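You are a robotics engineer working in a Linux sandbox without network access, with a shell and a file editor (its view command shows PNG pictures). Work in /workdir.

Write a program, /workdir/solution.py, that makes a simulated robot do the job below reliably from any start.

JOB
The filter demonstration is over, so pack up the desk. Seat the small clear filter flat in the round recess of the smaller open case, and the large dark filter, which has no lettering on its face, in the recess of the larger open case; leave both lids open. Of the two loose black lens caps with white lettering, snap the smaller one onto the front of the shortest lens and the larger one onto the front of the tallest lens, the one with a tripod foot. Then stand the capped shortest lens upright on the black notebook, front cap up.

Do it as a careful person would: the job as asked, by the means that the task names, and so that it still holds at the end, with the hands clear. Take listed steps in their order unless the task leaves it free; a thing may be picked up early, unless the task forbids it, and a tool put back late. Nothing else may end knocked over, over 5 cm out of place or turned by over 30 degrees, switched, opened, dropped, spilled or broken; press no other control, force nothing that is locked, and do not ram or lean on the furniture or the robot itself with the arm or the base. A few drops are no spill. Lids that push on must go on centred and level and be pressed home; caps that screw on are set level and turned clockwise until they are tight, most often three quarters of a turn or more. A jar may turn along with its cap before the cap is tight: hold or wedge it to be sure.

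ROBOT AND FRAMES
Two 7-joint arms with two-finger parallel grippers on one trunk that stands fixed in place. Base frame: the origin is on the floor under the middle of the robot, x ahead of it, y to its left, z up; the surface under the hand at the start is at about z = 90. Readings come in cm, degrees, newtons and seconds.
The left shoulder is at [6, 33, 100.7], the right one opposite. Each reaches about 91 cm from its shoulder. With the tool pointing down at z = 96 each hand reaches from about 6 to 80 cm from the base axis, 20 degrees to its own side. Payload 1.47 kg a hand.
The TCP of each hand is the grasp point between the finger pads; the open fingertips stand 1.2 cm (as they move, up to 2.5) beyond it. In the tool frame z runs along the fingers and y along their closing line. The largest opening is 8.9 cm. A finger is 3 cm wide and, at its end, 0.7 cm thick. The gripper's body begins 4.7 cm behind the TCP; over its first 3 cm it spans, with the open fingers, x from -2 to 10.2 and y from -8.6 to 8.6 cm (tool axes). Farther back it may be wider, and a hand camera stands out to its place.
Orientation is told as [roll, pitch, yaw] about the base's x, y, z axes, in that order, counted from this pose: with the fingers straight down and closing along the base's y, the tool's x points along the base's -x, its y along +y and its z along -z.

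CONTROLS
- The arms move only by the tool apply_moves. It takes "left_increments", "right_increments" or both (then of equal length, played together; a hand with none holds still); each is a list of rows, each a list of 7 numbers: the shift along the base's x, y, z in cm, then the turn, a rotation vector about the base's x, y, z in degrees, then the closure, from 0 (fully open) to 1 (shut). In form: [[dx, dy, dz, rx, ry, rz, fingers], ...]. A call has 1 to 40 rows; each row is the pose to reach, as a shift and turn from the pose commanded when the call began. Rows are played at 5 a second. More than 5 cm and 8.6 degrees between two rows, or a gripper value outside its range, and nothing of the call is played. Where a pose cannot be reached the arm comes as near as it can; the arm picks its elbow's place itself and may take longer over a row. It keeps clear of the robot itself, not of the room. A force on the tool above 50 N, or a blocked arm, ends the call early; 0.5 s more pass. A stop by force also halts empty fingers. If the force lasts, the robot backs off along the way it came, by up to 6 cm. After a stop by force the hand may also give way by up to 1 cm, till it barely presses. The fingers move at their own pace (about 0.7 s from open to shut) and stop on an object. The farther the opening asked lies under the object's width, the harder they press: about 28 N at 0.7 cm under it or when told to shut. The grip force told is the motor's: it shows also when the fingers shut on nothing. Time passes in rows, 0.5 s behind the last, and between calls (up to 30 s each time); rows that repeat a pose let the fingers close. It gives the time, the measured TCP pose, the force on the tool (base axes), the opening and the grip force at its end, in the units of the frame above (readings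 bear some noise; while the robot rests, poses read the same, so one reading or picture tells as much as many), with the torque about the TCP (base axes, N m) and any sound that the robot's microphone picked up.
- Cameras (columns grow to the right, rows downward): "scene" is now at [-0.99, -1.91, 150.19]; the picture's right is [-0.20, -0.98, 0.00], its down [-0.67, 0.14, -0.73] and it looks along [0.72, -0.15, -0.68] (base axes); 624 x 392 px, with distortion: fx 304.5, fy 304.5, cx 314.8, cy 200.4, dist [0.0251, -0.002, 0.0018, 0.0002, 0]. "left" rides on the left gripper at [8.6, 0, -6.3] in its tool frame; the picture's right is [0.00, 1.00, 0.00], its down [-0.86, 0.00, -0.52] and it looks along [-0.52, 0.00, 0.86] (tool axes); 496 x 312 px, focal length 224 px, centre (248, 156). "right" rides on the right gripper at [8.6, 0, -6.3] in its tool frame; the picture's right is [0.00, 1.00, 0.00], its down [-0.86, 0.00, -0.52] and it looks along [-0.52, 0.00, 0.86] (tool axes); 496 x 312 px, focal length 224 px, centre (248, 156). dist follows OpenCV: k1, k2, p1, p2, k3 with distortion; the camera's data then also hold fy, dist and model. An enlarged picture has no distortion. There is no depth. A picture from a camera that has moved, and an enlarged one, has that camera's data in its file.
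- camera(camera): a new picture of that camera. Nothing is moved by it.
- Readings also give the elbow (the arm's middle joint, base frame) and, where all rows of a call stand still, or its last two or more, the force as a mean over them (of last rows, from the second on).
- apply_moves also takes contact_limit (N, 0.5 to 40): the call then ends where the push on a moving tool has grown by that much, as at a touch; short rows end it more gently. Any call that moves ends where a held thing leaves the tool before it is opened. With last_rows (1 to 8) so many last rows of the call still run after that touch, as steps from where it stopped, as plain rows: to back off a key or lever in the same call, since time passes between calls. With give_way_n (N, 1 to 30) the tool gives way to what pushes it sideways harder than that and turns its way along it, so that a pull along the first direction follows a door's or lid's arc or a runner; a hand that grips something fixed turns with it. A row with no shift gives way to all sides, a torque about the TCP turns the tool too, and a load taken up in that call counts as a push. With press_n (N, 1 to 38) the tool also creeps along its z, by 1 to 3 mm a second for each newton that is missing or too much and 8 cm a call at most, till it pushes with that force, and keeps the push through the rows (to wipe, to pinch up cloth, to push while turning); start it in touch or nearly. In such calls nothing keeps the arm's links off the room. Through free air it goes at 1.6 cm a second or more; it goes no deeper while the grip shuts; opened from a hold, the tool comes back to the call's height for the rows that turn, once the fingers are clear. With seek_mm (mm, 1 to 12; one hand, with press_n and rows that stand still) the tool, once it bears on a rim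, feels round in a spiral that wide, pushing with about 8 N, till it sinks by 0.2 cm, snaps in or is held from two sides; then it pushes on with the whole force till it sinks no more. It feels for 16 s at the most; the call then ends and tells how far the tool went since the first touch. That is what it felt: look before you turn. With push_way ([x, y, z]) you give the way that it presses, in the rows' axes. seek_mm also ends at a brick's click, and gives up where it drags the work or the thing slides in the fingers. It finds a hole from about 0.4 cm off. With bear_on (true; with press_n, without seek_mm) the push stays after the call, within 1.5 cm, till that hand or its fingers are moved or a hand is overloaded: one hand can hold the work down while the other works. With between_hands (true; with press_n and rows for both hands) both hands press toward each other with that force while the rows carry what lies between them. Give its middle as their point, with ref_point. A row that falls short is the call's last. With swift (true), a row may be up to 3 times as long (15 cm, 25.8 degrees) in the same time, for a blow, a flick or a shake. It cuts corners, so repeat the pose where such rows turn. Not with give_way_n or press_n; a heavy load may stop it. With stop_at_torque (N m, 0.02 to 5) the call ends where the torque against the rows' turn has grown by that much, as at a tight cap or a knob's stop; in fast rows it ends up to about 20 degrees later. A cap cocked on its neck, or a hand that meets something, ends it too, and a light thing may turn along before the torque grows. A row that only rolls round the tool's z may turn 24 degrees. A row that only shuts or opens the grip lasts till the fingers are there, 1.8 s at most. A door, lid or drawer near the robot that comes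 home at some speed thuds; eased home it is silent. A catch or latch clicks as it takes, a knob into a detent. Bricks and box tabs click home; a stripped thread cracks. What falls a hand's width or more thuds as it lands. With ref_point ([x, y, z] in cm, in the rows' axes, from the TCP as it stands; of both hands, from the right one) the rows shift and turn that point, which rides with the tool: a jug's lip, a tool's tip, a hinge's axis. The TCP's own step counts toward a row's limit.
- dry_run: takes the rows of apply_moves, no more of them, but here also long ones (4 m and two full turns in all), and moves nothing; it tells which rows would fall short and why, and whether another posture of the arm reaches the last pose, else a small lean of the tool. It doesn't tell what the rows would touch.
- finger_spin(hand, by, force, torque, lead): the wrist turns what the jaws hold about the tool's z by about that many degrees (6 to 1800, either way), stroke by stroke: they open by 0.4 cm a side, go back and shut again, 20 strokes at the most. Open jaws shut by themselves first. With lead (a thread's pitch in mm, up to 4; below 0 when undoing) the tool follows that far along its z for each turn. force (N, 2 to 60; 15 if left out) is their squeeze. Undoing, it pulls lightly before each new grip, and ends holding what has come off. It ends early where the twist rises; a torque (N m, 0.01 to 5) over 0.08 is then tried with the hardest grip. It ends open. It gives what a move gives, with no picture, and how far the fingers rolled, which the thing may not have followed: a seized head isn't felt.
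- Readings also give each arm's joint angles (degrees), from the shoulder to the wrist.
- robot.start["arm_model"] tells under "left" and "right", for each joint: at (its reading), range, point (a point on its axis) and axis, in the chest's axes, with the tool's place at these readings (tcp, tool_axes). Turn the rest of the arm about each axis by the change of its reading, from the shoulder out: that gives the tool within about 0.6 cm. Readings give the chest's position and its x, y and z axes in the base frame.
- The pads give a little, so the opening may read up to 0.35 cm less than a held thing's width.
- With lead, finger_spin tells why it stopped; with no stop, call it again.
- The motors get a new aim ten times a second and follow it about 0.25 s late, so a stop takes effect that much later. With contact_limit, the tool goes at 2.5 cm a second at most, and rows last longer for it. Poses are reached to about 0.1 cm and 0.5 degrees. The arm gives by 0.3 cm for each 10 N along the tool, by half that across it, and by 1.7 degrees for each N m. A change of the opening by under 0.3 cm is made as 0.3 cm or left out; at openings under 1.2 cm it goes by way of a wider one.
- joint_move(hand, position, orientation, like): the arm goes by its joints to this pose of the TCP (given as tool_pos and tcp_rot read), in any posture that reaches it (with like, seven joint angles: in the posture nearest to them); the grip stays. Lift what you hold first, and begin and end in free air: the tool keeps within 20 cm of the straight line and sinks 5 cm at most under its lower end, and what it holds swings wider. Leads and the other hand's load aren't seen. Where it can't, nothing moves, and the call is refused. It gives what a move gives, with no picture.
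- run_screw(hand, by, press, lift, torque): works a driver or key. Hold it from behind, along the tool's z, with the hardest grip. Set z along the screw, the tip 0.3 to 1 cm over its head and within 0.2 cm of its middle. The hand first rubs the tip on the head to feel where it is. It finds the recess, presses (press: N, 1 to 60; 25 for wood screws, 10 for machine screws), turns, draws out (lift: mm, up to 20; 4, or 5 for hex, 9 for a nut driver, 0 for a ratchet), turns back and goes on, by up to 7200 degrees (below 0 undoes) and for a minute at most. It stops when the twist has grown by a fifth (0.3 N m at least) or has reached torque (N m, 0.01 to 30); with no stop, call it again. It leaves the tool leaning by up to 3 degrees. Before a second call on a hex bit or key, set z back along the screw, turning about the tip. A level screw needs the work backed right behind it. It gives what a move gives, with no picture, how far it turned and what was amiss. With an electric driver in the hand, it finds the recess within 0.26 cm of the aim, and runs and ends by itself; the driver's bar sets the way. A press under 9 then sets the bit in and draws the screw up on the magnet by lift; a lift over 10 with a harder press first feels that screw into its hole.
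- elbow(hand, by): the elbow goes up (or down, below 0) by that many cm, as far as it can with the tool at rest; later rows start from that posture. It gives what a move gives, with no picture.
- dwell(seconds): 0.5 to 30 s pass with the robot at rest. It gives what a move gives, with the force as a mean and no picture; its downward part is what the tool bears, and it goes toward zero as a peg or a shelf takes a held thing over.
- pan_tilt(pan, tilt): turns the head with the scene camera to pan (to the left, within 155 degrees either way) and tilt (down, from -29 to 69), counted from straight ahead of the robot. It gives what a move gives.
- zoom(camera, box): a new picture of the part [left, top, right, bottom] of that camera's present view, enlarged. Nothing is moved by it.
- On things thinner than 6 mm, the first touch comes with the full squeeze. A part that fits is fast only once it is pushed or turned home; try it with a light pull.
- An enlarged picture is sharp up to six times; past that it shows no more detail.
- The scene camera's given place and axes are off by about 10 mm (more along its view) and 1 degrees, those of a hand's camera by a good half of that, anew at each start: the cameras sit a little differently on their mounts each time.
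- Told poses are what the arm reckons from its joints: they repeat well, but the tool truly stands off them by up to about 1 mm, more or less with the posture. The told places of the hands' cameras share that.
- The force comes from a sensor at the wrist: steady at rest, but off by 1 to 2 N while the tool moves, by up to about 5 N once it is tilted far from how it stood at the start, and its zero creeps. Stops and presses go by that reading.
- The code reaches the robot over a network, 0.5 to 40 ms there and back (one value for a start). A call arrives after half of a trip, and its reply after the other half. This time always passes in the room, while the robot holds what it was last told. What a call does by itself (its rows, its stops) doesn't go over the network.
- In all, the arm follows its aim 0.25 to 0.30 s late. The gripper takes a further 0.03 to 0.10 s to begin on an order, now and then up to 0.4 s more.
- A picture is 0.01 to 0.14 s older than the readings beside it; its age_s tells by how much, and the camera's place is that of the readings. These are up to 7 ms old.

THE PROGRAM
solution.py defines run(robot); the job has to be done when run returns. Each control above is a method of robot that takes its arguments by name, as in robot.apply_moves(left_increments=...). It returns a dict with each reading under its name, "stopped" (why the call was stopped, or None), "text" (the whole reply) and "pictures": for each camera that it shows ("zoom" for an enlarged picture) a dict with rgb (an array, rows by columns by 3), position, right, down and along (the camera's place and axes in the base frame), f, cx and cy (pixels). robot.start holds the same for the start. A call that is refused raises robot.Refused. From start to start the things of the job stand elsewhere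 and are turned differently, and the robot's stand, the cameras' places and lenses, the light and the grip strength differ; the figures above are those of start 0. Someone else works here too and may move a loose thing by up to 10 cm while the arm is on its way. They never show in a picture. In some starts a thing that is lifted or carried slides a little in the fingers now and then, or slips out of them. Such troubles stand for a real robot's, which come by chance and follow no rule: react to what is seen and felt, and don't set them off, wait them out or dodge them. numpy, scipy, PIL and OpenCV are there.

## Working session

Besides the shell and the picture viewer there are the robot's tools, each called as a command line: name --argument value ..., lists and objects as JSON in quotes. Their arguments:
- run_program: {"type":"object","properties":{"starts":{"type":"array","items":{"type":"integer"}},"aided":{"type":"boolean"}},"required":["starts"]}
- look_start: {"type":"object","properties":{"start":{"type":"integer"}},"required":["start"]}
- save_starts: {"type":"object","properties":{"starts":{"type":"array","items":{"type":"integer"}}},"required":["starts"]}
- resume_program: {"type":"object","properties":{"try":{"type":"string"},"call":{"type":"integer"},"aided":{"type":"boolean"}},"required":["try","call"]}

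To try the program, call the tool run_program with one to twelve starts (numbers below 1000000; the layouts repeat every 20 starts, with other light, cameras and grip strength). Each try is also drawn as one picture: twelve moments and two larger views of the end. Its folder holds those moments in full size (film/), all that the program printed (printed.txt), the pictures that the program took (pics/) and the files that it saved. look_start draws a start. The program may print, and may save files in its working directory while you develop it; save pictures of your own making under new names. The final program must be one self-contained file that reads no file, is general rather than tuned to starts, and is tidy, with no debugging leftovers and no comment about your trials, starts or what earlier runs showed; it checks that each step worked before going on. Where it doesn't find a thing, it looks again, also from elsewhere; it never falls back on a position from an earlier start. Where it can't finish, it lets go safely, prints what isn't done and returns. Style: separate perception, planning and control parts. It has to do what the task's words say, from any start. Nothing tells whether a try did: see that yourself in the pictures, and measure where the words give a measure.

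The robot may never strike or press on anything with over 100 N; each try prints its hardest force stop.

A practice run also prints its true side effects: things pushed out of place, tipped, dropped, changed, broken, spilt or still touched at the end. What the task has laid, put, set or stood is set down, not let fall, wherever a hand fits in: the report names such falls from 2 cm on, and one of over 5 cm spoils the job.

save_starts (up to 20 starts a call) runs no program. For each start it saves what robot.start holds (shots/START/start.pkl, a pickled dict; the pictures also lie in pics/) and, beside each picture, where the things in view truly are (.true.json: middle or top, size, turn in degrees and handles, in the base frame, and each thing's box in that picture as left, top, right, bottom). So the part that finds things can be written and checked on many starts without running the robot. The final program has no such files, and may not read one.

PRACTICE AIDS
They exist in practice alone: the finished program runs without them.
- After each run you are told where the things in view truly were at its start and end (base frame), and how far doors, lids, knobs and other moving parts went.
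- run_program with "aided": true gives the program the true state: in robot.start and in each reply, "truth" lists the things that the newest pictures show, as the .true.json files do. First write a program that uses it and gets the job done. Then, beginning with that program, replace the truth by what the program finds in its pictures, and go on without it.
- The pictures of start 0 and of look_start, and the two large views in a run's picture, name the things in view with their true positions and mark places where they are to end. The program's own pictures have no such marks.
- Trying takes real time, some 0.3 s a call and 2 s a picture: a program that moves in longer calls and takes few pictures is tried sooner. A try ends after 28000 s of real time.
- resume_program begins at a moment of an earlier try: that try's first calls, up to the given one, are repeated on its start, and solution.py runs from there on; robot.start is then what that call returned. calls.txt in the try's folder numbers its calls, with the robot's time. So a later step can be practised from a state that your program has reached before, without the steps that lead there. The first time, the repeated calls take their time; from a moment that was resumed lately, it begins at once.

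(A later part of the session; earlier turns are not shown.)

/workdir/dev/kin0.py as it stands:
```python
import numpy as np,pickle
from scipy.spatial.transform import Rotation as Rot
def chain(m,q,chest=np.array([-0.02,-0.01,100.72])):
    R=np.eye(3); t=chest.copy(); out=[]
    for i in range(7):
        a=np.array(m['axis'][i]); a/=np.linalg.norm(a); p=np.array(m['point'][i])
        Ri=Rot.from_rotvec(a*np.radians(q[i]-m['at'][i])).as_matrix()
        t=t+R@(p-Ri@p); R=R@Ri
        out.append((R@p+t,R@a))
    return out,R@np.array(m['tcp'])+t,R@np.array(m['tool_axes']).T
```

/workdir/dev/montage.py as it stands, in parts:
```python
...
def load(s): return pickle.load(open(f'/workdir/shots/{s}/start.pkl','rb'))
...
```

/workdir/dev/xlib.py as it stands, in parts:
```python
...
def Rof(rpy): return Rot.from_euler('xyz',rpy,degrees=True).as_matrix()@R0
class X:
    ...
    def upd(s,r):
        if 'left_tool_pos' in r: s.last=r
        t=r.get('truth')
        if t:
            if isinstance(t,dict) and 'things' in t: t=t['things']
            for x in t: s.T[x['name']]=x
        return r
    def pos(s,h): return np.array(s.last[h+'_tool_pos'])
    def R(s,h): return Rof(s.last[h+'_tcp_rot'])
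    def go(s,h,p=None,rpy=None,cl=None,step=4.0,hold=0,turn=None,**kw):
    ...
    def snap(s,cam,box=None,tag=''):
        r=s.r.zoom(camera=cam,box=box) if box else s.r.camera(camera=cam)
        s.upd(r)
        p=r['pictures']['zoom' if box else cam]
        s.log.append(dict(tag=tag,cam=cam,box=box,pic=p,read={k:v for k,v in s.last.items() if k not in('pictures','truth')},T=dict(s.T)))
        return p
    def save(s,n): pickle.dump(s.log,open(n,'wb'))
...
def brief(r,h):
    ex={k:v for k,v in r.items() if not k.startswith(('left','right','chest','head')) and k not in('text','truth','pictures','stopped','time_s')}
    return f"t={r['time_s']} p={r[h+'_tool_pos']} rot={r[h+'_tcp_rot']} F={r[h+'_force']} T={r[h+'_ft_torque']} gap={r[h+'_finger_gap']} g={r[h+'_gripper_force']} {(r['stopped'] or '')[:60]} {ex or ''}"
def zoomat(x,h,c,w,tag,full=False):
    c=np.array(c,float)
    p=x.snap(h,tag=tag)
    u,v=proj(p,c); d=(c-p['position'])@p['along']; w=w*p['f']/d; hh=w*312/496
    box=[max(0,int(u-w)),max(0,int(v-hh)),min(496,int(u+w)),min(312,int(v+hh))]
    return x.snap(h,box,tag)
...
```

View /workdir/view/a.png

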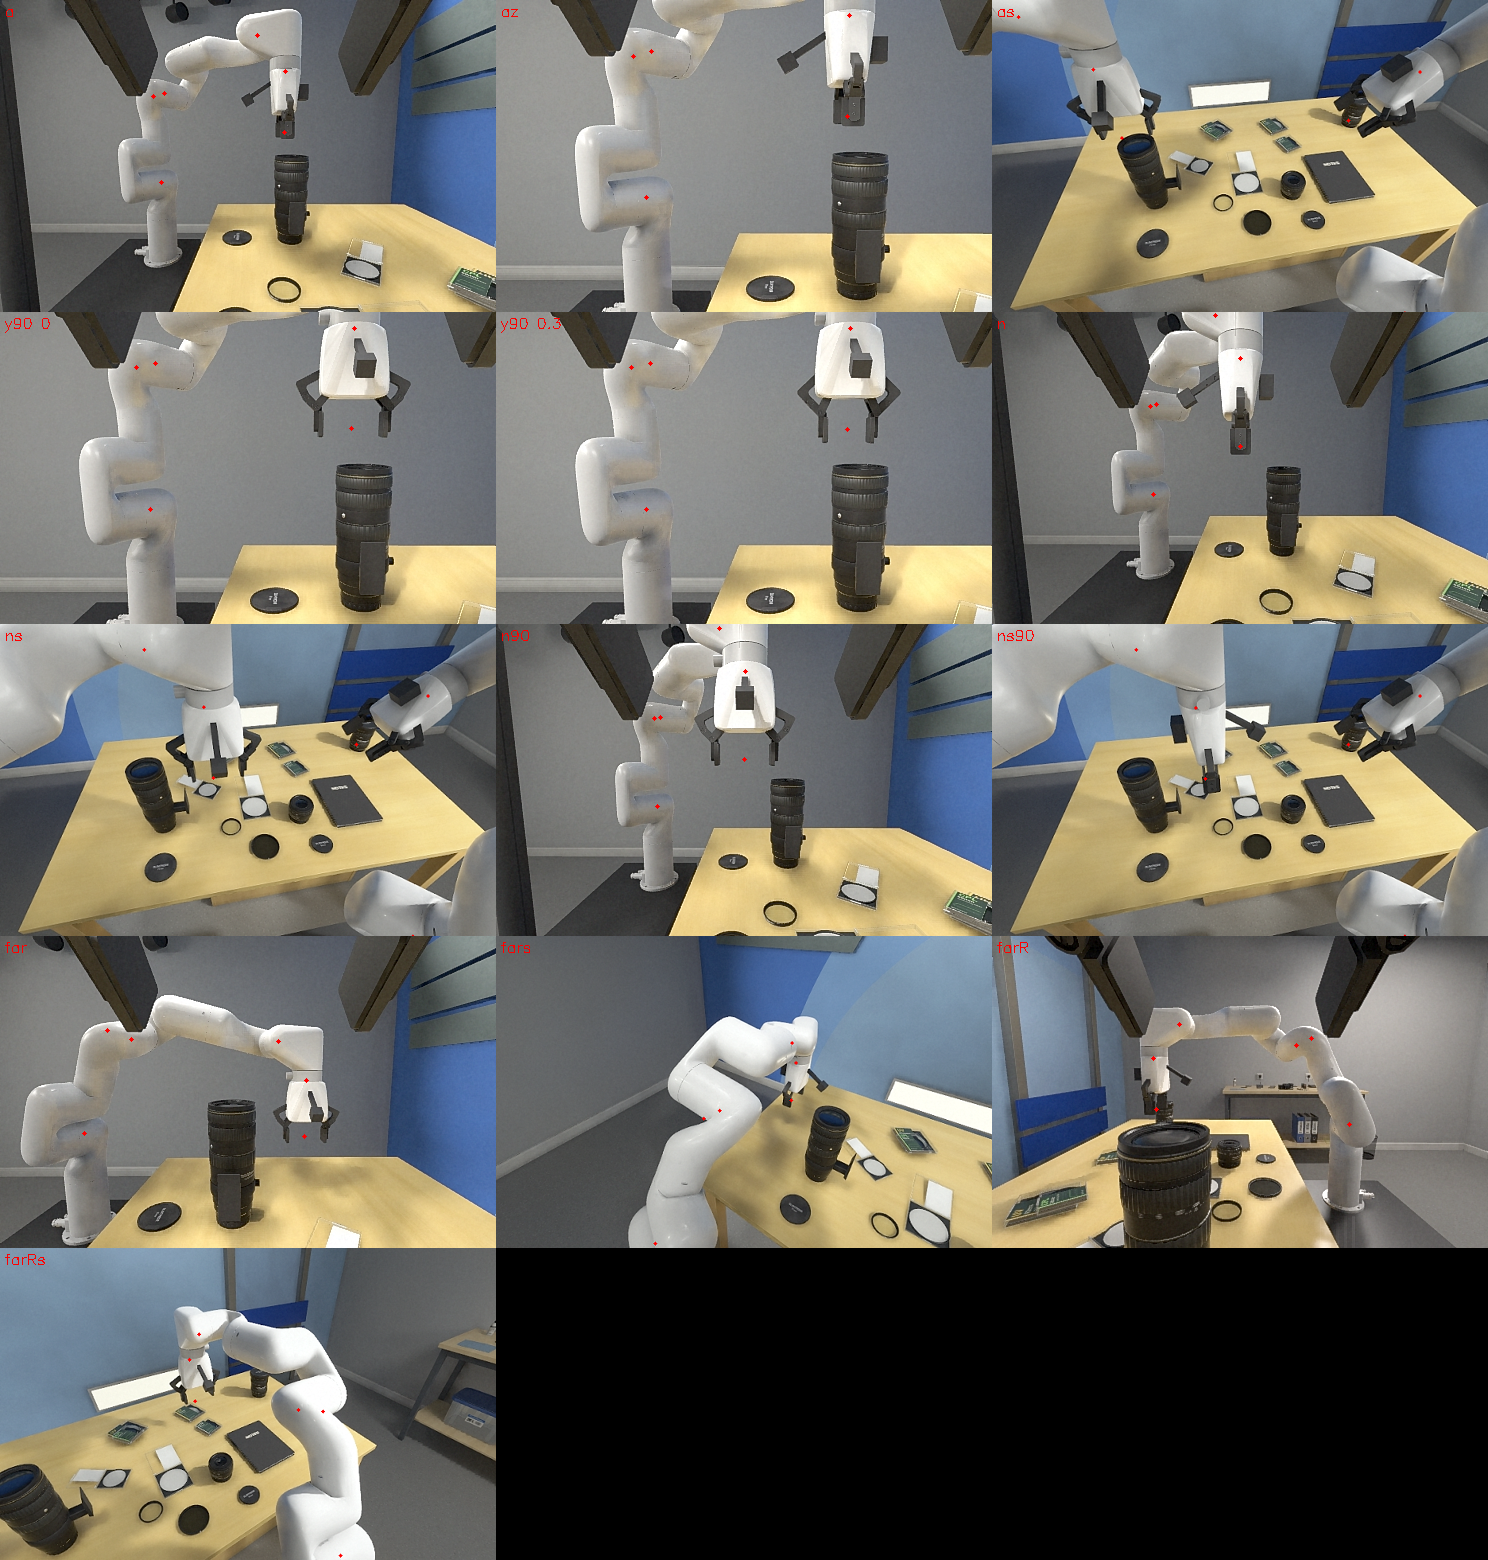

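```bash
cd /workdir; cat > solution.py <<'EOF'
import sys,os,time
sys.path.insert(0,'/workdir/dev')
import numpy as np
from xlib import *
def run(robot):
    x=X(robot)
    def jm(h,p,rpy,like=None):
        kw={'like':like} if like else {}
        r=x.upd(robot.joint_move(hand=h,position=p,orientation=rpy,**kw)); x.cmd[h]=(x.pos(h),x.R(h)); print(brief(r,h),r[h+'_joint angles'])
    x.go('right',[35,-45,128])
    jm('right',[50,-22,125],[0,-59,90])
    x.go('left',[35,33,128])
    jm('left',[50,33,108],[0,0,0],[0,0,0,80,0,80,-170])
    zoomat(x,'right',[50,33,115],17,'side')
    zoomat(x,'right',[45,33,128],19,'wrist')
    zoomat(x,'right',[28,33,126],36,'arm')
    x.go('left',turn=90)
    zoomat(x,'right',[50,33,115],17,'front')
    x.go('left',cl=0.3,hold=2)
    zoomat(x,'right',[50,33,111],11,'front2')
    x.go('left',[35,33,125]); x.go('left',[35,0,125]); 
    x.go('right',[30,-40,125]); 
    jm('right',[30,-33,128],[0,0,0],[0,0,0,80,0,80,-170])
    x.go('right',[10,-60,128])
    jm('left',[55,0,115],[0,0,0],[35,0,0,80,0,80,-140])
    x.upd(robot.pan_tilt(pan=15,tilt=25))
    x.snap('scene',tag='s1'); zoomat(x,'scene',[45,8,135],25,'s1z')
    jm('left',[40,40,105],[0,0,0],[0,0,0,80,0,80,-170])
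    x.upd(robot.pan_tilt(pan=60,tilt=35))
    x.snap('scene',tag='s2')
    x.save('x5.pkl')
EOF
```

```text
(no output)
```

run_program --starts '[0]' --aided true

```text
start 0: the program ran to its end; ended at 40 s after 29 calls; force stops 0; side effects: none; picture: runs/007_start0/film.png
truly, at the start (base frame, cm): 58mm UV filter middle [42.4, -4.5, 90.3], turned -67.0 degrees; 58mm UV filter case top [59.4, 1.5, 90.3], turned 147.0 degrees; 77mm polarizing filter middle [34.0, -13.0, 90.2], turned -90.0 degrees; 77mm polarizing filter case top [49.0, -13.0, 90.3], turned 90.0 degrees; standard prime lens middle [43.0, -26.0, 93.6], turned -90.0 degrees; telephoto zoom lens middle [47.0, 15.0, 101.5], turned -90.0 degrees; standard prime rear cap middle [43.0, -26.0, 90.7], turned -90.0 degrees; notebook middle [47.0, -43.0, 90.6], turned -90.0 degrees; telephoto lens focus ring middle [47.0, 15.0, 107.3], turned to 0.0 degrees (shut 0.0, open 110.0); telephoto lens zoom ring middle [47.0, 15.0, 102.5], turned to 0.0 degrees (shut 0.0, open 80.0); standard lens focus ring middle [43.0, -26.0, 94.9], turned to 0.0 degrees (shut 0.0, open 110.0); tripod collar middle [47.0, 13.6, 97.2], turned to 0.0 degrees (shut 0.0, open 90.0); standard prime front cap middle [32.0, -29.0, 90.4], turned -90.0 degrees; 77mm polarizer ring middle [34.0, -13.0, 90.6], turned to -0.0 degrees (shut 0.0, open 360.0); telephoto zoom front cap middle [33.0, 15.0, 90.4], turned -90.0 degrees; telephoto zoom rear cap middle [47.0, 15.0, 90.7], turned -90.0 degrees
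truly, at the end (base frame, cm): 58mm UV filter middle [42.4, -4.5, 90.3], turned -67.0 degrees; 58mm UV filter case top [59.4, 1.5, 90.3], turned 147.0 degrees; 77mm polarizing filter middle [34.0, -13.0, 90.2], turned -90.0 degrees; 77mm polarizing filter case top [49.0, -13.0, 90.3], turned 90.0 degrees; standard prime lens middle [43.0, -26.0, 93.6], turned -90.0 degrees; telephoto zoom lens middle [47.0, 15.0, 101.5], turned -90.0 degrees; standard prime rear cap middle [43.0, -26.0, 90.7], turned -90.0 degrees; notebook middle [47.0, -43.0, 90.6], turned -90.0 degrees; telephoto lens focus ring middle [47.0, 15.0, 107.3], turned to 0.0 degrees (shut 0.0, open 110.0); telephoto lens zoom ring middle [47.0, 15.0, 102.5], turned to 0.0 degrees (shut 0.0, open 80.0); tripod collar middle [47.0, 13.6, 97.2], turned to 0.0 degrees (shut 0.0, open 90.0); telephoto zoom rear cap middle [47.0, 15.0, 90.7], turned -90.0 degrees; telephoto zoom front cap middle [33.0, 15.0, 90.4], turned -90.0 degrees; 58mm UV filter case lid middle [63.6, 8.1, 90.5], turned to 175.0 degrees (shut 0.0, open 175.0)
truly, parts that move: telephoto lens focus ring turns from 0 (shut) to 110 (open) degrees: 0 at the start, 0 to 0 on the way, 0 at the end; telephoto lens zoom ring turns from 0 (shut) to 80 (open) degrees: 0 at the start, 0 to 0 on the way, 0 at the end; standard lens focus ring turns from 0 (shut) to 110 (open) degrees: 0 at the start, 0 to 0 on the way, 0 at the end; tripod collar turns from 0 (shut) to 90 (open) degrees: 0 at the start, 0 to 0 on the way, 0 at the end; 77mm polarizer ring turns from 0 (shut) to 360 (open) degrees: -0 at the start, -0 to -0 on the way, -0 at the end; 77mm polarizing filter case lid turns from 0 (shut) to 175 (open) degrees: 175 at the start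, 175 to 175 on the way, 175 at the end; 58mm neutral density filter case lid turns from 0 (shut) to 175 (open) degrees: -0 at the start, -0 to -0 on the way, -0 at the end; 58mm UV filter case lid turns from 0 (shut) to 175 (open) degrees: 175 at the start, 175 to 175 on the way, 175 at the end
t=7.4 p=[49.94, -22.02, 124.98] rot=[-0.2, -58.9, 90.1] F=[0.0, 0.2, -0.2] T=[-0.02, 0.0, 0.0] gap=8.9 g=0.1   [-7.3, -3.5, -7.1, 92.6, 57.8, 102.6, 83.1]
t=11.1 p=[50.0, 32.96, 108.01] rot=[0.1, 0.3, 0.0] F=[0.0, 0.1, 0.2] T=[-0.04, -0.02, 0.01] gap=8.9 g=0.1   [38.7, -9.1, -35.3, 106.2, -5.4, 81.6, -175.4]
t=28.1 p=[29.96, -32.95, 128.03] rot=[0.2, -0.1, 0.2] F=[0.0, 0.0, -0.1] T=[0.01, -0.01, 0.01] gap=8.9 g=0.0   [42.7, -32.7, -19.7, 88.3, -12.2, 122.0, -160.9]
t=34.1 p=[54.94, -0.0, 114.98] rot=[0.0, 0.0, 0.1] F=[0.0, -0.1, -0.1] T=[0.02, 0.0, 0.0] gap=6.21 g=0.0   [28.4, 36.4, 14.2, 35.2, -8.8, 108.9, -142.8]
t=38.2 p=[39.98, 39.97, 104.96] rot=[-0.1, 0.1, 0.0] F=[0.1, 0.0, 0.3] T=[0.01, 0.02, 0.0] gap=6.21 g=0.0   [44.0, -37.4, -41.2, 126.8, -23.7, 83.7, -168.2]
```

```bash
cd /workdir; cat > dev/ortho.py <<'EOF'
import numpy as np,cv2
def ortho(p,o,ex,ey,rx,ry,s=30,grid=2,gamma=0.7):
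    a=np.arange(rx[0],rx[1],1/s); b=np.arange(ry[0],ry[1],1/s)
    A,B=np.meshgrid(a,b); X=o+A[...,None]*ex+B[...,None]*ey-p['position']
    z=X@p['along']; u=p['cx']+p['f']*(X@p['right'])/z-.5; v=p['cy']+p['f']*(X@p['down'])/z-.5
    im=cv2.remap(p['rgb'][:,:,::-1].copy(),u.astype('f4'),v.astype('f4'),cv2.INTER_CUBIC)
    im=(255*(im/255.)**gamma).astype(np.uint8)
    if grid:
        for g in np.arange(np.ceil(rx[0]/grid)*grid,rx[1],grid):
            c=int((g-rx[0])*s); im[::3,c]=(0,0,255) if g==0 else (0,200,0); cv2.putText(im,'%g'%g,(c+2,12),0,0.4,(0,0,255),1)
        for g in np.arange(np.ceil(ry[0]/grid)*grid,ry[1],grid):
            c=int((g-ry[0])*s); im[c,::3]=(0,0,255) if g==0 else (0,200,0); cv2.putText(im,'%g'%g,(2,c-2),0,0.4,(0,0,255),1)
    return im
EOF
python3 - <<'EOF'
import sys; sys.path.insert(0,'dev')
from kin0 import *; from xlib import *; from ortho import ortho
L=[l for l in pickle.load(open('runs/007_start0/x5.pkl','rb')) if l['box']]
D={l['tag']:l for l in L}
def fr(l): return np.array(l['read']['left_tool_pos']),Rof(l['read']['left_tcp_rot'])
l=D['side']; p,R=fr(l); a=ortho(l['pic'],p,R[:,0],R[:,2],(-9,14),(-19,4))
l=D['front']; p,R=fr(l); b=ortho(l['pic'],p,R[:,1],R[:,2],(-11.5,11.5),(-19,4))
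l=D['arm']; p,R=fr(l); c=ortho(l['pic'],p,R[:,0],R[:,2],(-12,57),(-40,-8),s=20,grid=4)
cv2.imwrite('view/a.png',np.vstack([np.hstack([a,b]),c[:,:1380]]))
M=pickle.load(open('shots/0/start.pkl','rb'))['arm_model']
o,_,_=chain(M['left'],l['read']['left_joint angles']); print([np.round((a-p)@R,1) for a,b in o])
EOF
```

```text
[array([44. ,  0. ,  7.5]), array([44. ,  0. ,  7.5]), array([ 47.7,   3. , -21.4]), array([ 42.6,   2.7, -22.1]), array([  7.6,   0.6, -24.7]), array([  7.6,   0.6, -24.7]), array([  0.,   0., -15.])]
```

View /workdir/view/a.png

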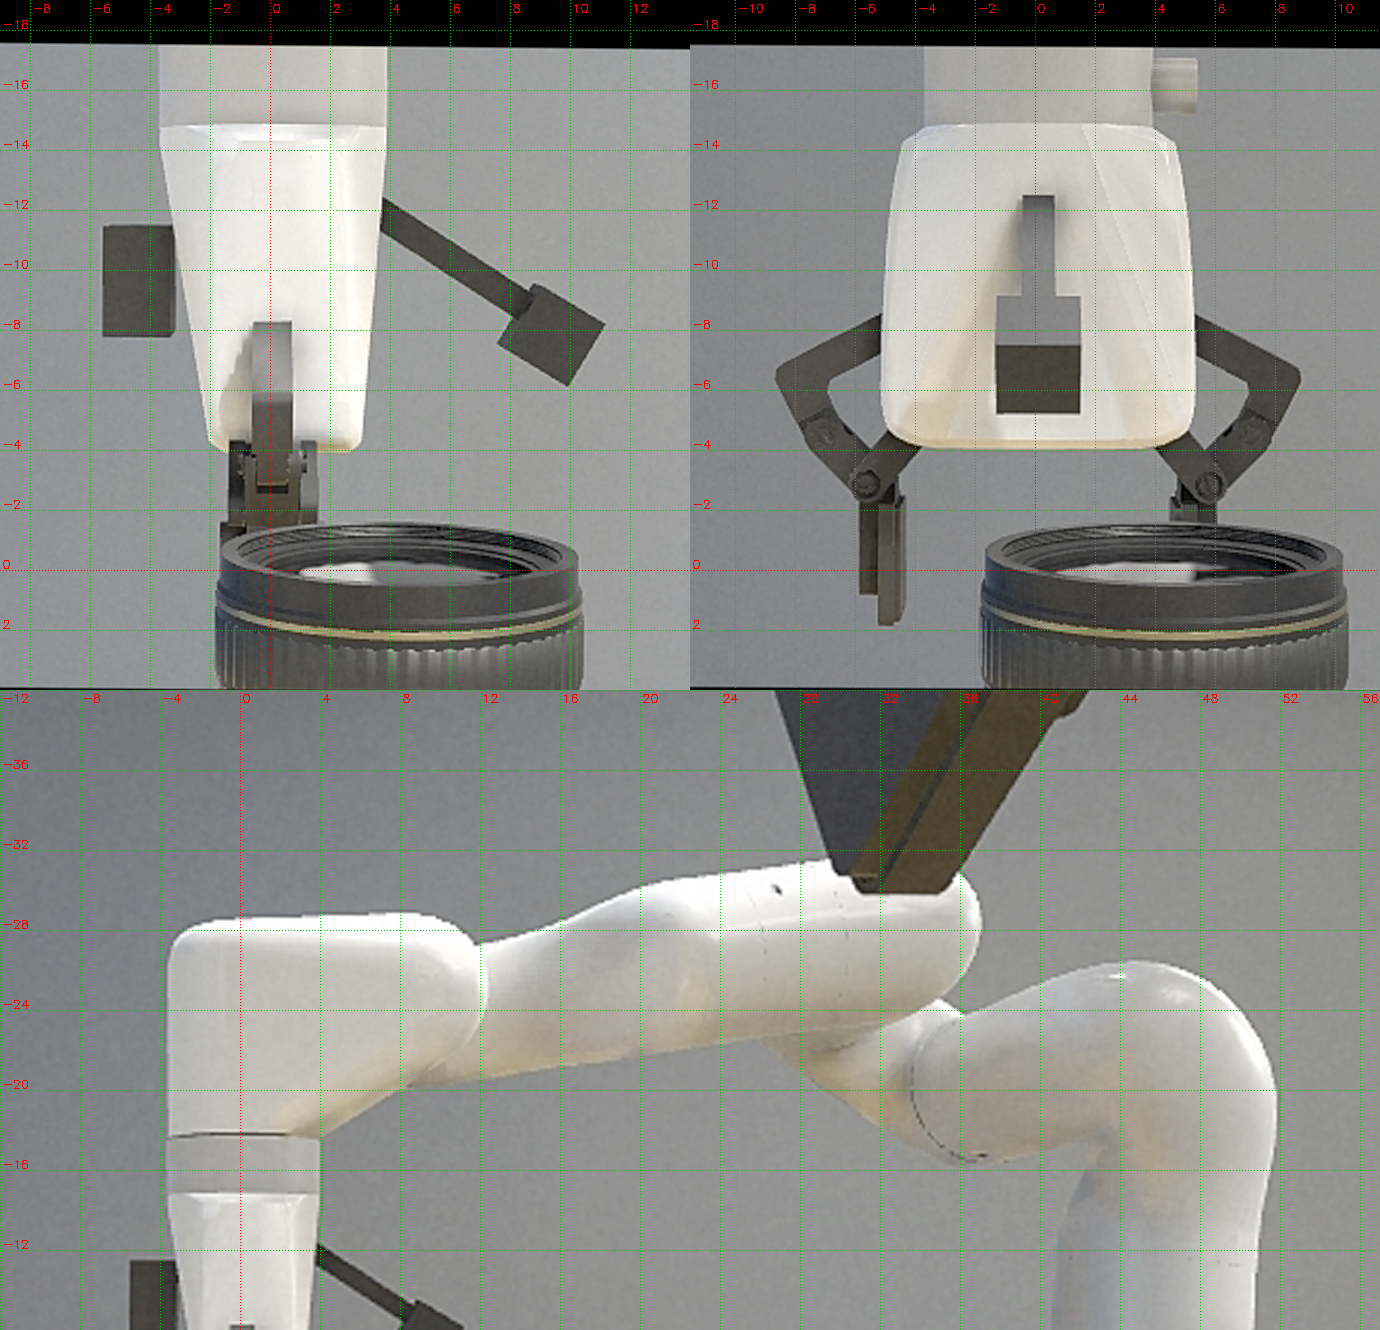

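```bash
cd /workdir; cat > solution.py <<'EOF'
import sys,os,time
sys.path.insert(0,'/workdir/dev')
import numpy as np
from xlib import *
from kin0 import chain
def ik(m,q,p,R,n=200):
    q=np.array(q,float)
    for i in range(n):
        o,t,Rt=chain(m,q)
        e=np.r_[(p-t)/30,Rot.from_matrix(R@Rt.T).as_rotvec()]
        if np.abs(e).max()<1e-6: break
        J=np.array([np.r_[np.cross(a,t-c)/30,a] for c,a in o]).T
        d=J.T@np.linalg.solve(J@J.T+1e-4*np.eye(6),e); d*=min(1,0.2/np.abs(d).max())
        q+=np.degrees(d)
    return q
def run(robot):
    x=X(robot); M=robot.start['arm_model']; log=[]
    def jm(h,p,rpy,like):
        q=ik(M[h],like,np.array(p,float),Rof(rpy))
        r=x.upd(robot.joint_move(hand=h,position=p,orientation=rpy,like=[float(v) for v in q])); x.cmd[h]=(x.pos(h),x.R(h)); print(r['time_s'],np.round(q,1),r[h+'_joint angles'])
    def mv(h,p,turn=0,rpy=None):
        q0=x.last[h+'_joint angles']; p0,Ra=x.cmd[h]
        r=x.go(h,p,rpy=rpy) if rpy else x.go(h,p,turn=turn)
        log.append((h,q0,p0,Ra,x.cmd[h],turn,r[h+'_joint angles']))
        if np.linalg.norm(x.pos(h)-x.cmd[h][0])>0.3: print('short',p,x.pos(h),r['text'][:300],'...',r['text'][-300:]); x.cmd[h]=(x.pos(h),x.R(h))
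    x.go('left',[25,40,128])
    jm('left',[10,65,125],[0,0,180],[-80,-20,0,90,0,100,0])
    h='right'
    jm(h,[35,-33,124],[0,0,180],[0,-20,0,90,0,100,0])
    jm(h,[35,-33,124],[0,0,180],[30,-20,-30,90,-10,100,0])
    jm(h,[35,-33,124],[0,0,180],[0,-20,0,90,0,100,0])
    mv(h,[34,-13,124]); mv(h,[34,-13,100]); mv(h,[55,-8,100],60); mv(h,[55,-8,95]); mv(h,[55,-8,104]); mv(h,[30,-29,104],-120)
    mv(h,[30,-29,95]); mv(h,[30,-29,104]); mv(h,[60,-35,104],100); mv(h,[66,-10,104]); mv(h,[70,-10,95]);  mv(h,[66,-10,104]); mv(h,[45,-30,104]); mv(h,[35,-33,124],-40)
    r=x.upd(robot.elbow(hand=h,by=5)); print(r[h+'_joint angles'],r[h+'_elbow'],r['text'][-200:])
    mv(h,[50,-33,104]); print(x.last[h+'_joint angles'],x.last[h+'_elbow'])
    r=x.upd(robot.elbow(hand=h,by=5)); print(r[h+'_joint angles'],r[h+'_elbow'])
    r=x.upd(robot.elbow(hand=h,by=-2)); print(r[h+'_joint angles'],r[h+'_elbow'])
    mv(h,[85,-33,104])
    mv(h,[35,-33,124]); mv(h,[10,-65,125],-90)
    h='left'
    jm(h,[35,33,124],[0,0,180],[0,-20,0,90,0,100,0])
    mv(h,[33,0,124]); mv(h,[33,0,100]); mv(h,[25,25,100],90); mv(h,[18,47,100]); mv(h,[18,47,95]); mv(h,[30,60,100]); mv(h,[60,40,100],-90)
    pickle.dump(log,open('ik.pkl','wb'))
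EOF
```

```text
(no output)
```

run_program --starts '[0]' --aided true

```text
start 0: the program ran to its end; ended at 69 s after 34 calls; force stops 0; side effects: none; picture: runs/008_start0/film.png
truly, at the start (base frame, cm): 58mm UV filter middle [42.4, -4.5, 90.3], turned -67.0 degrees; 58mm UV filter case top [59.4, 1.5, 90.3], turned 147.0 degrees; 77mm polarizing filter middle [34.0, -13.0, 90.2], turned -90.0 degrees; 77mm polarizing filter case top [49.0, -13.0, 90.3], turned 90.0 degrees; standard prime lens middle [43.0, -26.0, 93.6], turned -90.0 degrees; telephoto zoom lens middle [47.0, 15.0, 101.5], turned -90.0 degrees; standard prime rear cap middle [43.0, -26.0, 90.7], turned -90.0 degrees; notebook middle [47.0, -43.0, 90.6], turned -90.0 degrees; telephoto lens focus ring middle [47.0, 15.0, 107.3], turned to 0.0 degrees (shut 0.0, open 110.0); telephoto lens zoom ring middle [47.0, 15.0, 102.5], turned to 0.0 degrees (shut 0.0, open 80.0); standard lens focus ring middle [43.0, -26.0, 94.9], turned to 0.0 degrees (shut 0.0, open 110.0); tripod collar middle [47.0, 13.6, 97.2], turned to 0.0 degrees (shut 0.0, open 90.0); standard prime front cap middle [32.0, -29.0, 90.4], turned -90.0 degrees; 77mm polarizer ring middle [34.0, -13.0, 90.6], turned to -0.0 degrees (shut 0.0, open 360.0); telephoto zoom front cap middle [33.0, 15.0, 90.4], turned -90.0 degrees; telephoto zoom rear cap middle [47.0, 15.0, 90.7], turned -90.0 degrees
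truly, at the end (base frame, cm): 58mm UV filter middle [42.4, -4.5, 90.3], turned -67.0 degrees; 58mm UV filter case top [59.4, 1.5, 90.3], turned 147.0 degrees; 77mm polarizing filter middle [34.0, -13.0, 90.2], turned -90.0 degrees; 77mm polarizing filter case top [49.0, -13.0, 90.3], turned 90.0 degrees; standard prime lens middle [43.0, -26.0, 93.6], turned -90.0 degrees; telephoto zoom lens middle [47.0, 15.0, 101.5], turned -90.0 degrees; standard prime rear cap middle [43.0, -26.0, 90.7], turned -90.0 degrees; notebook middle [47.0, -43.0, 90.6], turned -90.0 degrees; telephoto lens zoom ring middle [47.0, 15.0, 102.5], turned to 0.0 degrees (shut 0.0, open 80.0); telephoto lens focus ring middle [47.0, 15.0, 107.3], turned to 0.0 degrees (shut 0.0, open 110.0); tripod collar middle [47.0, 13.6, 97.2], turned to 0.0 degrees (shut 0.0, open 90.0); telephoto zoom rear cap middle [47.0, 15.0, 90.7], turned -90.0 degrees; 58mm UV filter case lid middle [63.6, 8.1, 90.5], turned to 175.0 degrees (shut 0.0, open 175.0); telephoto zoom front cap middle [33.0, 15.0, 90.4], turned -90.0 degrees; 58mm UV filter case middle [59.4, 1.5, 90.4], turned 147.0 degrees
truly, parts that move: telephoto lens focus ring turns from 0 (shut) to 110 (open) degrees: 0 at the start, 0 to 0 on the way, 0 at the end; telephoto lens zoom ring turns from 0 (shut) to 80 (open) degrees: 0 at the start, 0 to 0 on the way, 0 at the end; standard lens focus ring turns from 0 (shut) to 110 (open) degrees: 0 at the start, 0 to 0 on the way, 0 at the end; tripod collar turns from 0 (shut) to 90 (open) degrees: 0 at the start, 0 to 0 on the way, 0 at the end; 77mm polarizer ring turns from 0 (shut) to 360 (open) degrees: -0 at the start, -0 to -0 on the way, -0 at the end; 58mm neutral density filter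 case lid turns from 0 (shut) to 175 (open) degrees: -0 at the start, -0 to -0 on the way, -0 at the end; 77mm polarizing filter case lid turns from 0 (shut) to 175 (open) degrees: 175 at the start, 175 to 175 on the way, 175 at the end; 58mm UV filter case lid turns from 0 (shut) to 175 (open) degrees: 175 at the start, 175 to 175 on the way, 175 at the end
5.5 [-66.8 -19.4 -10.9  87.8  -3.9 111.2 -78.4] [-63.7, -19.5, -13.1, 87.7, -4.6, 111.4, -77.8]
9.0 [ -0.  -25.6   0.   95.1   0.  110.5   0. ] [-0.1, -25.5, 0.2, 94.9, -0.1, 110.8, 0.1]
10.4 [ 31.5 -27.9 -18.3  94.8  -9.1 111.6  11.8] [29.4, -27.6, -17.2, 94.7, -8.7, 111.6, 11.0]
11.8 [ -0.  -25.6   0.   95.1   0.  110.5   0. ] [0.2, -25.6, 0.0, 95.1, -0.2, 110.6, 0.1]
[-5.4, -25.5, 3.3, 94.8, 1.4, 110.9, -2.0] [-1.8, -32.0, 129.41] 1]
right hand out of reach, approached as far as the arm can: row 1
chest position: [-0.02, -0.01, 100.72]
chest axes: [[1.0, 0.0, 0.0], [0.0, 1.0, 0.0], [0.0, 0.0, 1.0]]
head pan, tilt: [-11.7, 42.8]
[-5.0, -7.3, 4.8, 112.8, 0.5, 74.8, -0.5] [7.48, -32.7, 130.38]
[-5.0, -7.5, 4.7, 113.0, 0.5, 74.7, -0.5] [7.4, -32.7, 130.39]
[-75.4, -21.3, 65.0, 112.2, 19.5, 78.0, -16.3] [8.39, -23.51, 128.79]
short [85, -33, 104] [ 72.08 -33.05 104.  ] time_s: 45.5
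left_tool_pos: [10.03, 64.99, 124.97]
left_tcp_rot: [0.2, 0.0, 179.8]
left_force: [0.1, -0.2, -0.2]
left_ft_torque: [0.03, 0.01, 0.0]
left_finger_gap: 8.9
left_gripper_force: 0.0
left_joint angles: [-63.5, -19.5, -13.1, 87.6, -4.6, 111.5, -77.7]
left_elbow: [2.69, 29.09, 130.0]
right_to ... the arm can: row 6 (row 6: the arm is stretched; short by 1.3 cm and 0.0 degrees)
right joints allow a turn about the tool's z of: [180.0, -170.0]
chest position: [-0.01, -0.02, 100.72]
chest axes: [[1.0, -0.0001, -0.0001], [0.0001, 1.0, 0.0001], [0.0001, -0.0001, 1.0]]
head pan, tilt: [-11.7, 42.8]
54.1 [ -0.  -25.6  -0.   95.1  -0.  110.5  -0. ] [-0.1, -25.7, 0.2, 95.2, 0.1, 110.5, -0.1]
```

```bash
cd /workdir; python3 - <<'EOF'
import sys; sys.path.insert(0,'dev')
from kin0 import *; from xlib import *
M=pickle.load(open('shots/0/start.pkl','rb'))['arm_model']
def ik(m,q,p,R,n=20):
    q=np.array(q,float)
    for i in range(n):
        o,t,Rt=chain(m,q)
        e=np.r_[(p-t)/30,Rot.from_matrix(R@Rt.T).as_rotvec()]
        if np.abs(e).max()<1e-4: break
        J=np.array([np.r_[np.cross(a,t-c)/30,a] for c,a in o]).T
        d=J.T@np.linalg.solve(J@J.T+1e-4*np.eye(6),e); d*=min(1,0.2/np.abs(d).max())
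        q+=np.degrees(d)
    return q
for h,q0,p0,Ra,(p1,Rb),turn,q1 in pickle.load(open('runs/008_start0/ik.pkl','rb')):
    q=q0; n=30
    for k in range(1,n+1):
        q=ik(M[h],q,p0+(p1-p0)*k/n,Rot.from_rotvec([0,0,turn*k/n],degrees=True).as_matrix()@Ra)
    e=chain(M[h],q)[0][3][0]-chain(M[h],q1)[0][3][0]
    print(h,p1,turn,np.round(q1).astype(int),np.round(q-q1).astype(int),np.round(np.linalg.norm(e),1))
EOF
```

```text
right [ 34. -13. 124.] 0 [  6 -18  22  87   7 109  28] [0 0 0 0 0 0 0] 0.1
right [ 34. -13. 100.] 0 [  8 -28  23 136  11  71  25] [0 0 1 0 0 0 0] 0.2
right [ 55.  -8. 100.] 60 [  9  16  21  93  -6  73 -29] [0 0 1 0 0 0 1] 0.1
right [55. -8. 95.] 0 [  9  17  21  99  -6  65 -28] [0 0 0 0 0 0 0] 0.0
right [ 55.  -8. 104.] 0 [  9  15  21  87  -5  79 -29] [0 0 0 0 0 0 0] 0.0
right [ 30. -29. 104.] -120 [-11 -50  14 143  10  86  57] [ 1  1 -1  0 -1  0  1] 0.6
right [ 30. -29.  95.] 0 [-10 -49  16 157  13  71  57] [0 0 0 0 0 0 0] 0.0
right [ 30. -29. 104.] 0 [-11 -49  13 143  10  86  57] [0 0 0 0 0 0 0] 0.2
right [ 60. -35. 104.] 100 [ -4  12   2  90   0  78 -42] [0 0 0 0 0 0 0] 0.1
right [ 66. -10. 104.] 0 [ 17  40   8  49  -6  92 -17] [0 0 0 0 0 0 0] 0.0
right [ 70. -10.  95.] 0 [ 16  49   8  48  -6  84 -18] [0 0 0 0 0 0 0] 0.0
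right [ 66. -10. 104.] 0 [ 17  40   8  49  -6  92 -17] [0 0 0 0 0 0 0] 0.0
right [ 45. -30. 104.] 0 [  3 -17   2 122   0  75 -36] [0 0 0 0 0 0 0] 0.1
right [ 35. -33. 124.] -40 [ -5 -26   3  95   1 111  -2] [0 0 0 0 0 0 0] 0.1
right [ 50. -33. 104.] 0 [ -5  -7   5 113   0  75   0] [0 0 0 0 0 0 0] 0.1
right [ 85. -33. 104.] 0 [-171  -58  130   21   43  107   -8] [ -9   3  50   6 -43 -11   8] 0.4
right [ 35. -33. 124.] 0 [-79 -42  36  93  27 121 -36] [-129  -10  129 -140   44   47   70] 39.2
right [ 10. -65. 125.] -90 [-111  -20   19   87    7  112   -1] [-1  0  1  0  0  0  0] 0.2
left [ 33.   0. 124.] 0 [ 12   0  39  70   0 110  51] [0 0 0 0 0 0 0] 0.1
left [ 33.   0. 100.] 0 [ 12 -12  36 121   7  68  44] [0 0 1 0 0 0 0] 0.1
left [ 25.  25. 100.] 90 [ -6 -62  18 154  16  87  92] [0 0 0 0 0 0 0] 0.1
left [ 18.  47. 100.] 0 [-20 -67 -18 155 -16  91  62] [ 1 -1  0  0 -1  0  1] 0.8
left [18. 47. 95.] 0 [-21 -68 -21 164 -20  84  63] [ 0 -1  1  0  0  0  0] 0.4
left [ 30.  60. 100.] 0 [ -9 -27 -34 132 -15  71  55] [ 0 -1  0  1  0  0  0] 0.3
left [ 60.  40. 100.] -90 [ 13  15 -23  94   6  72 -12] [ 2  0 -2  1  1  0 -1] 0.3
```

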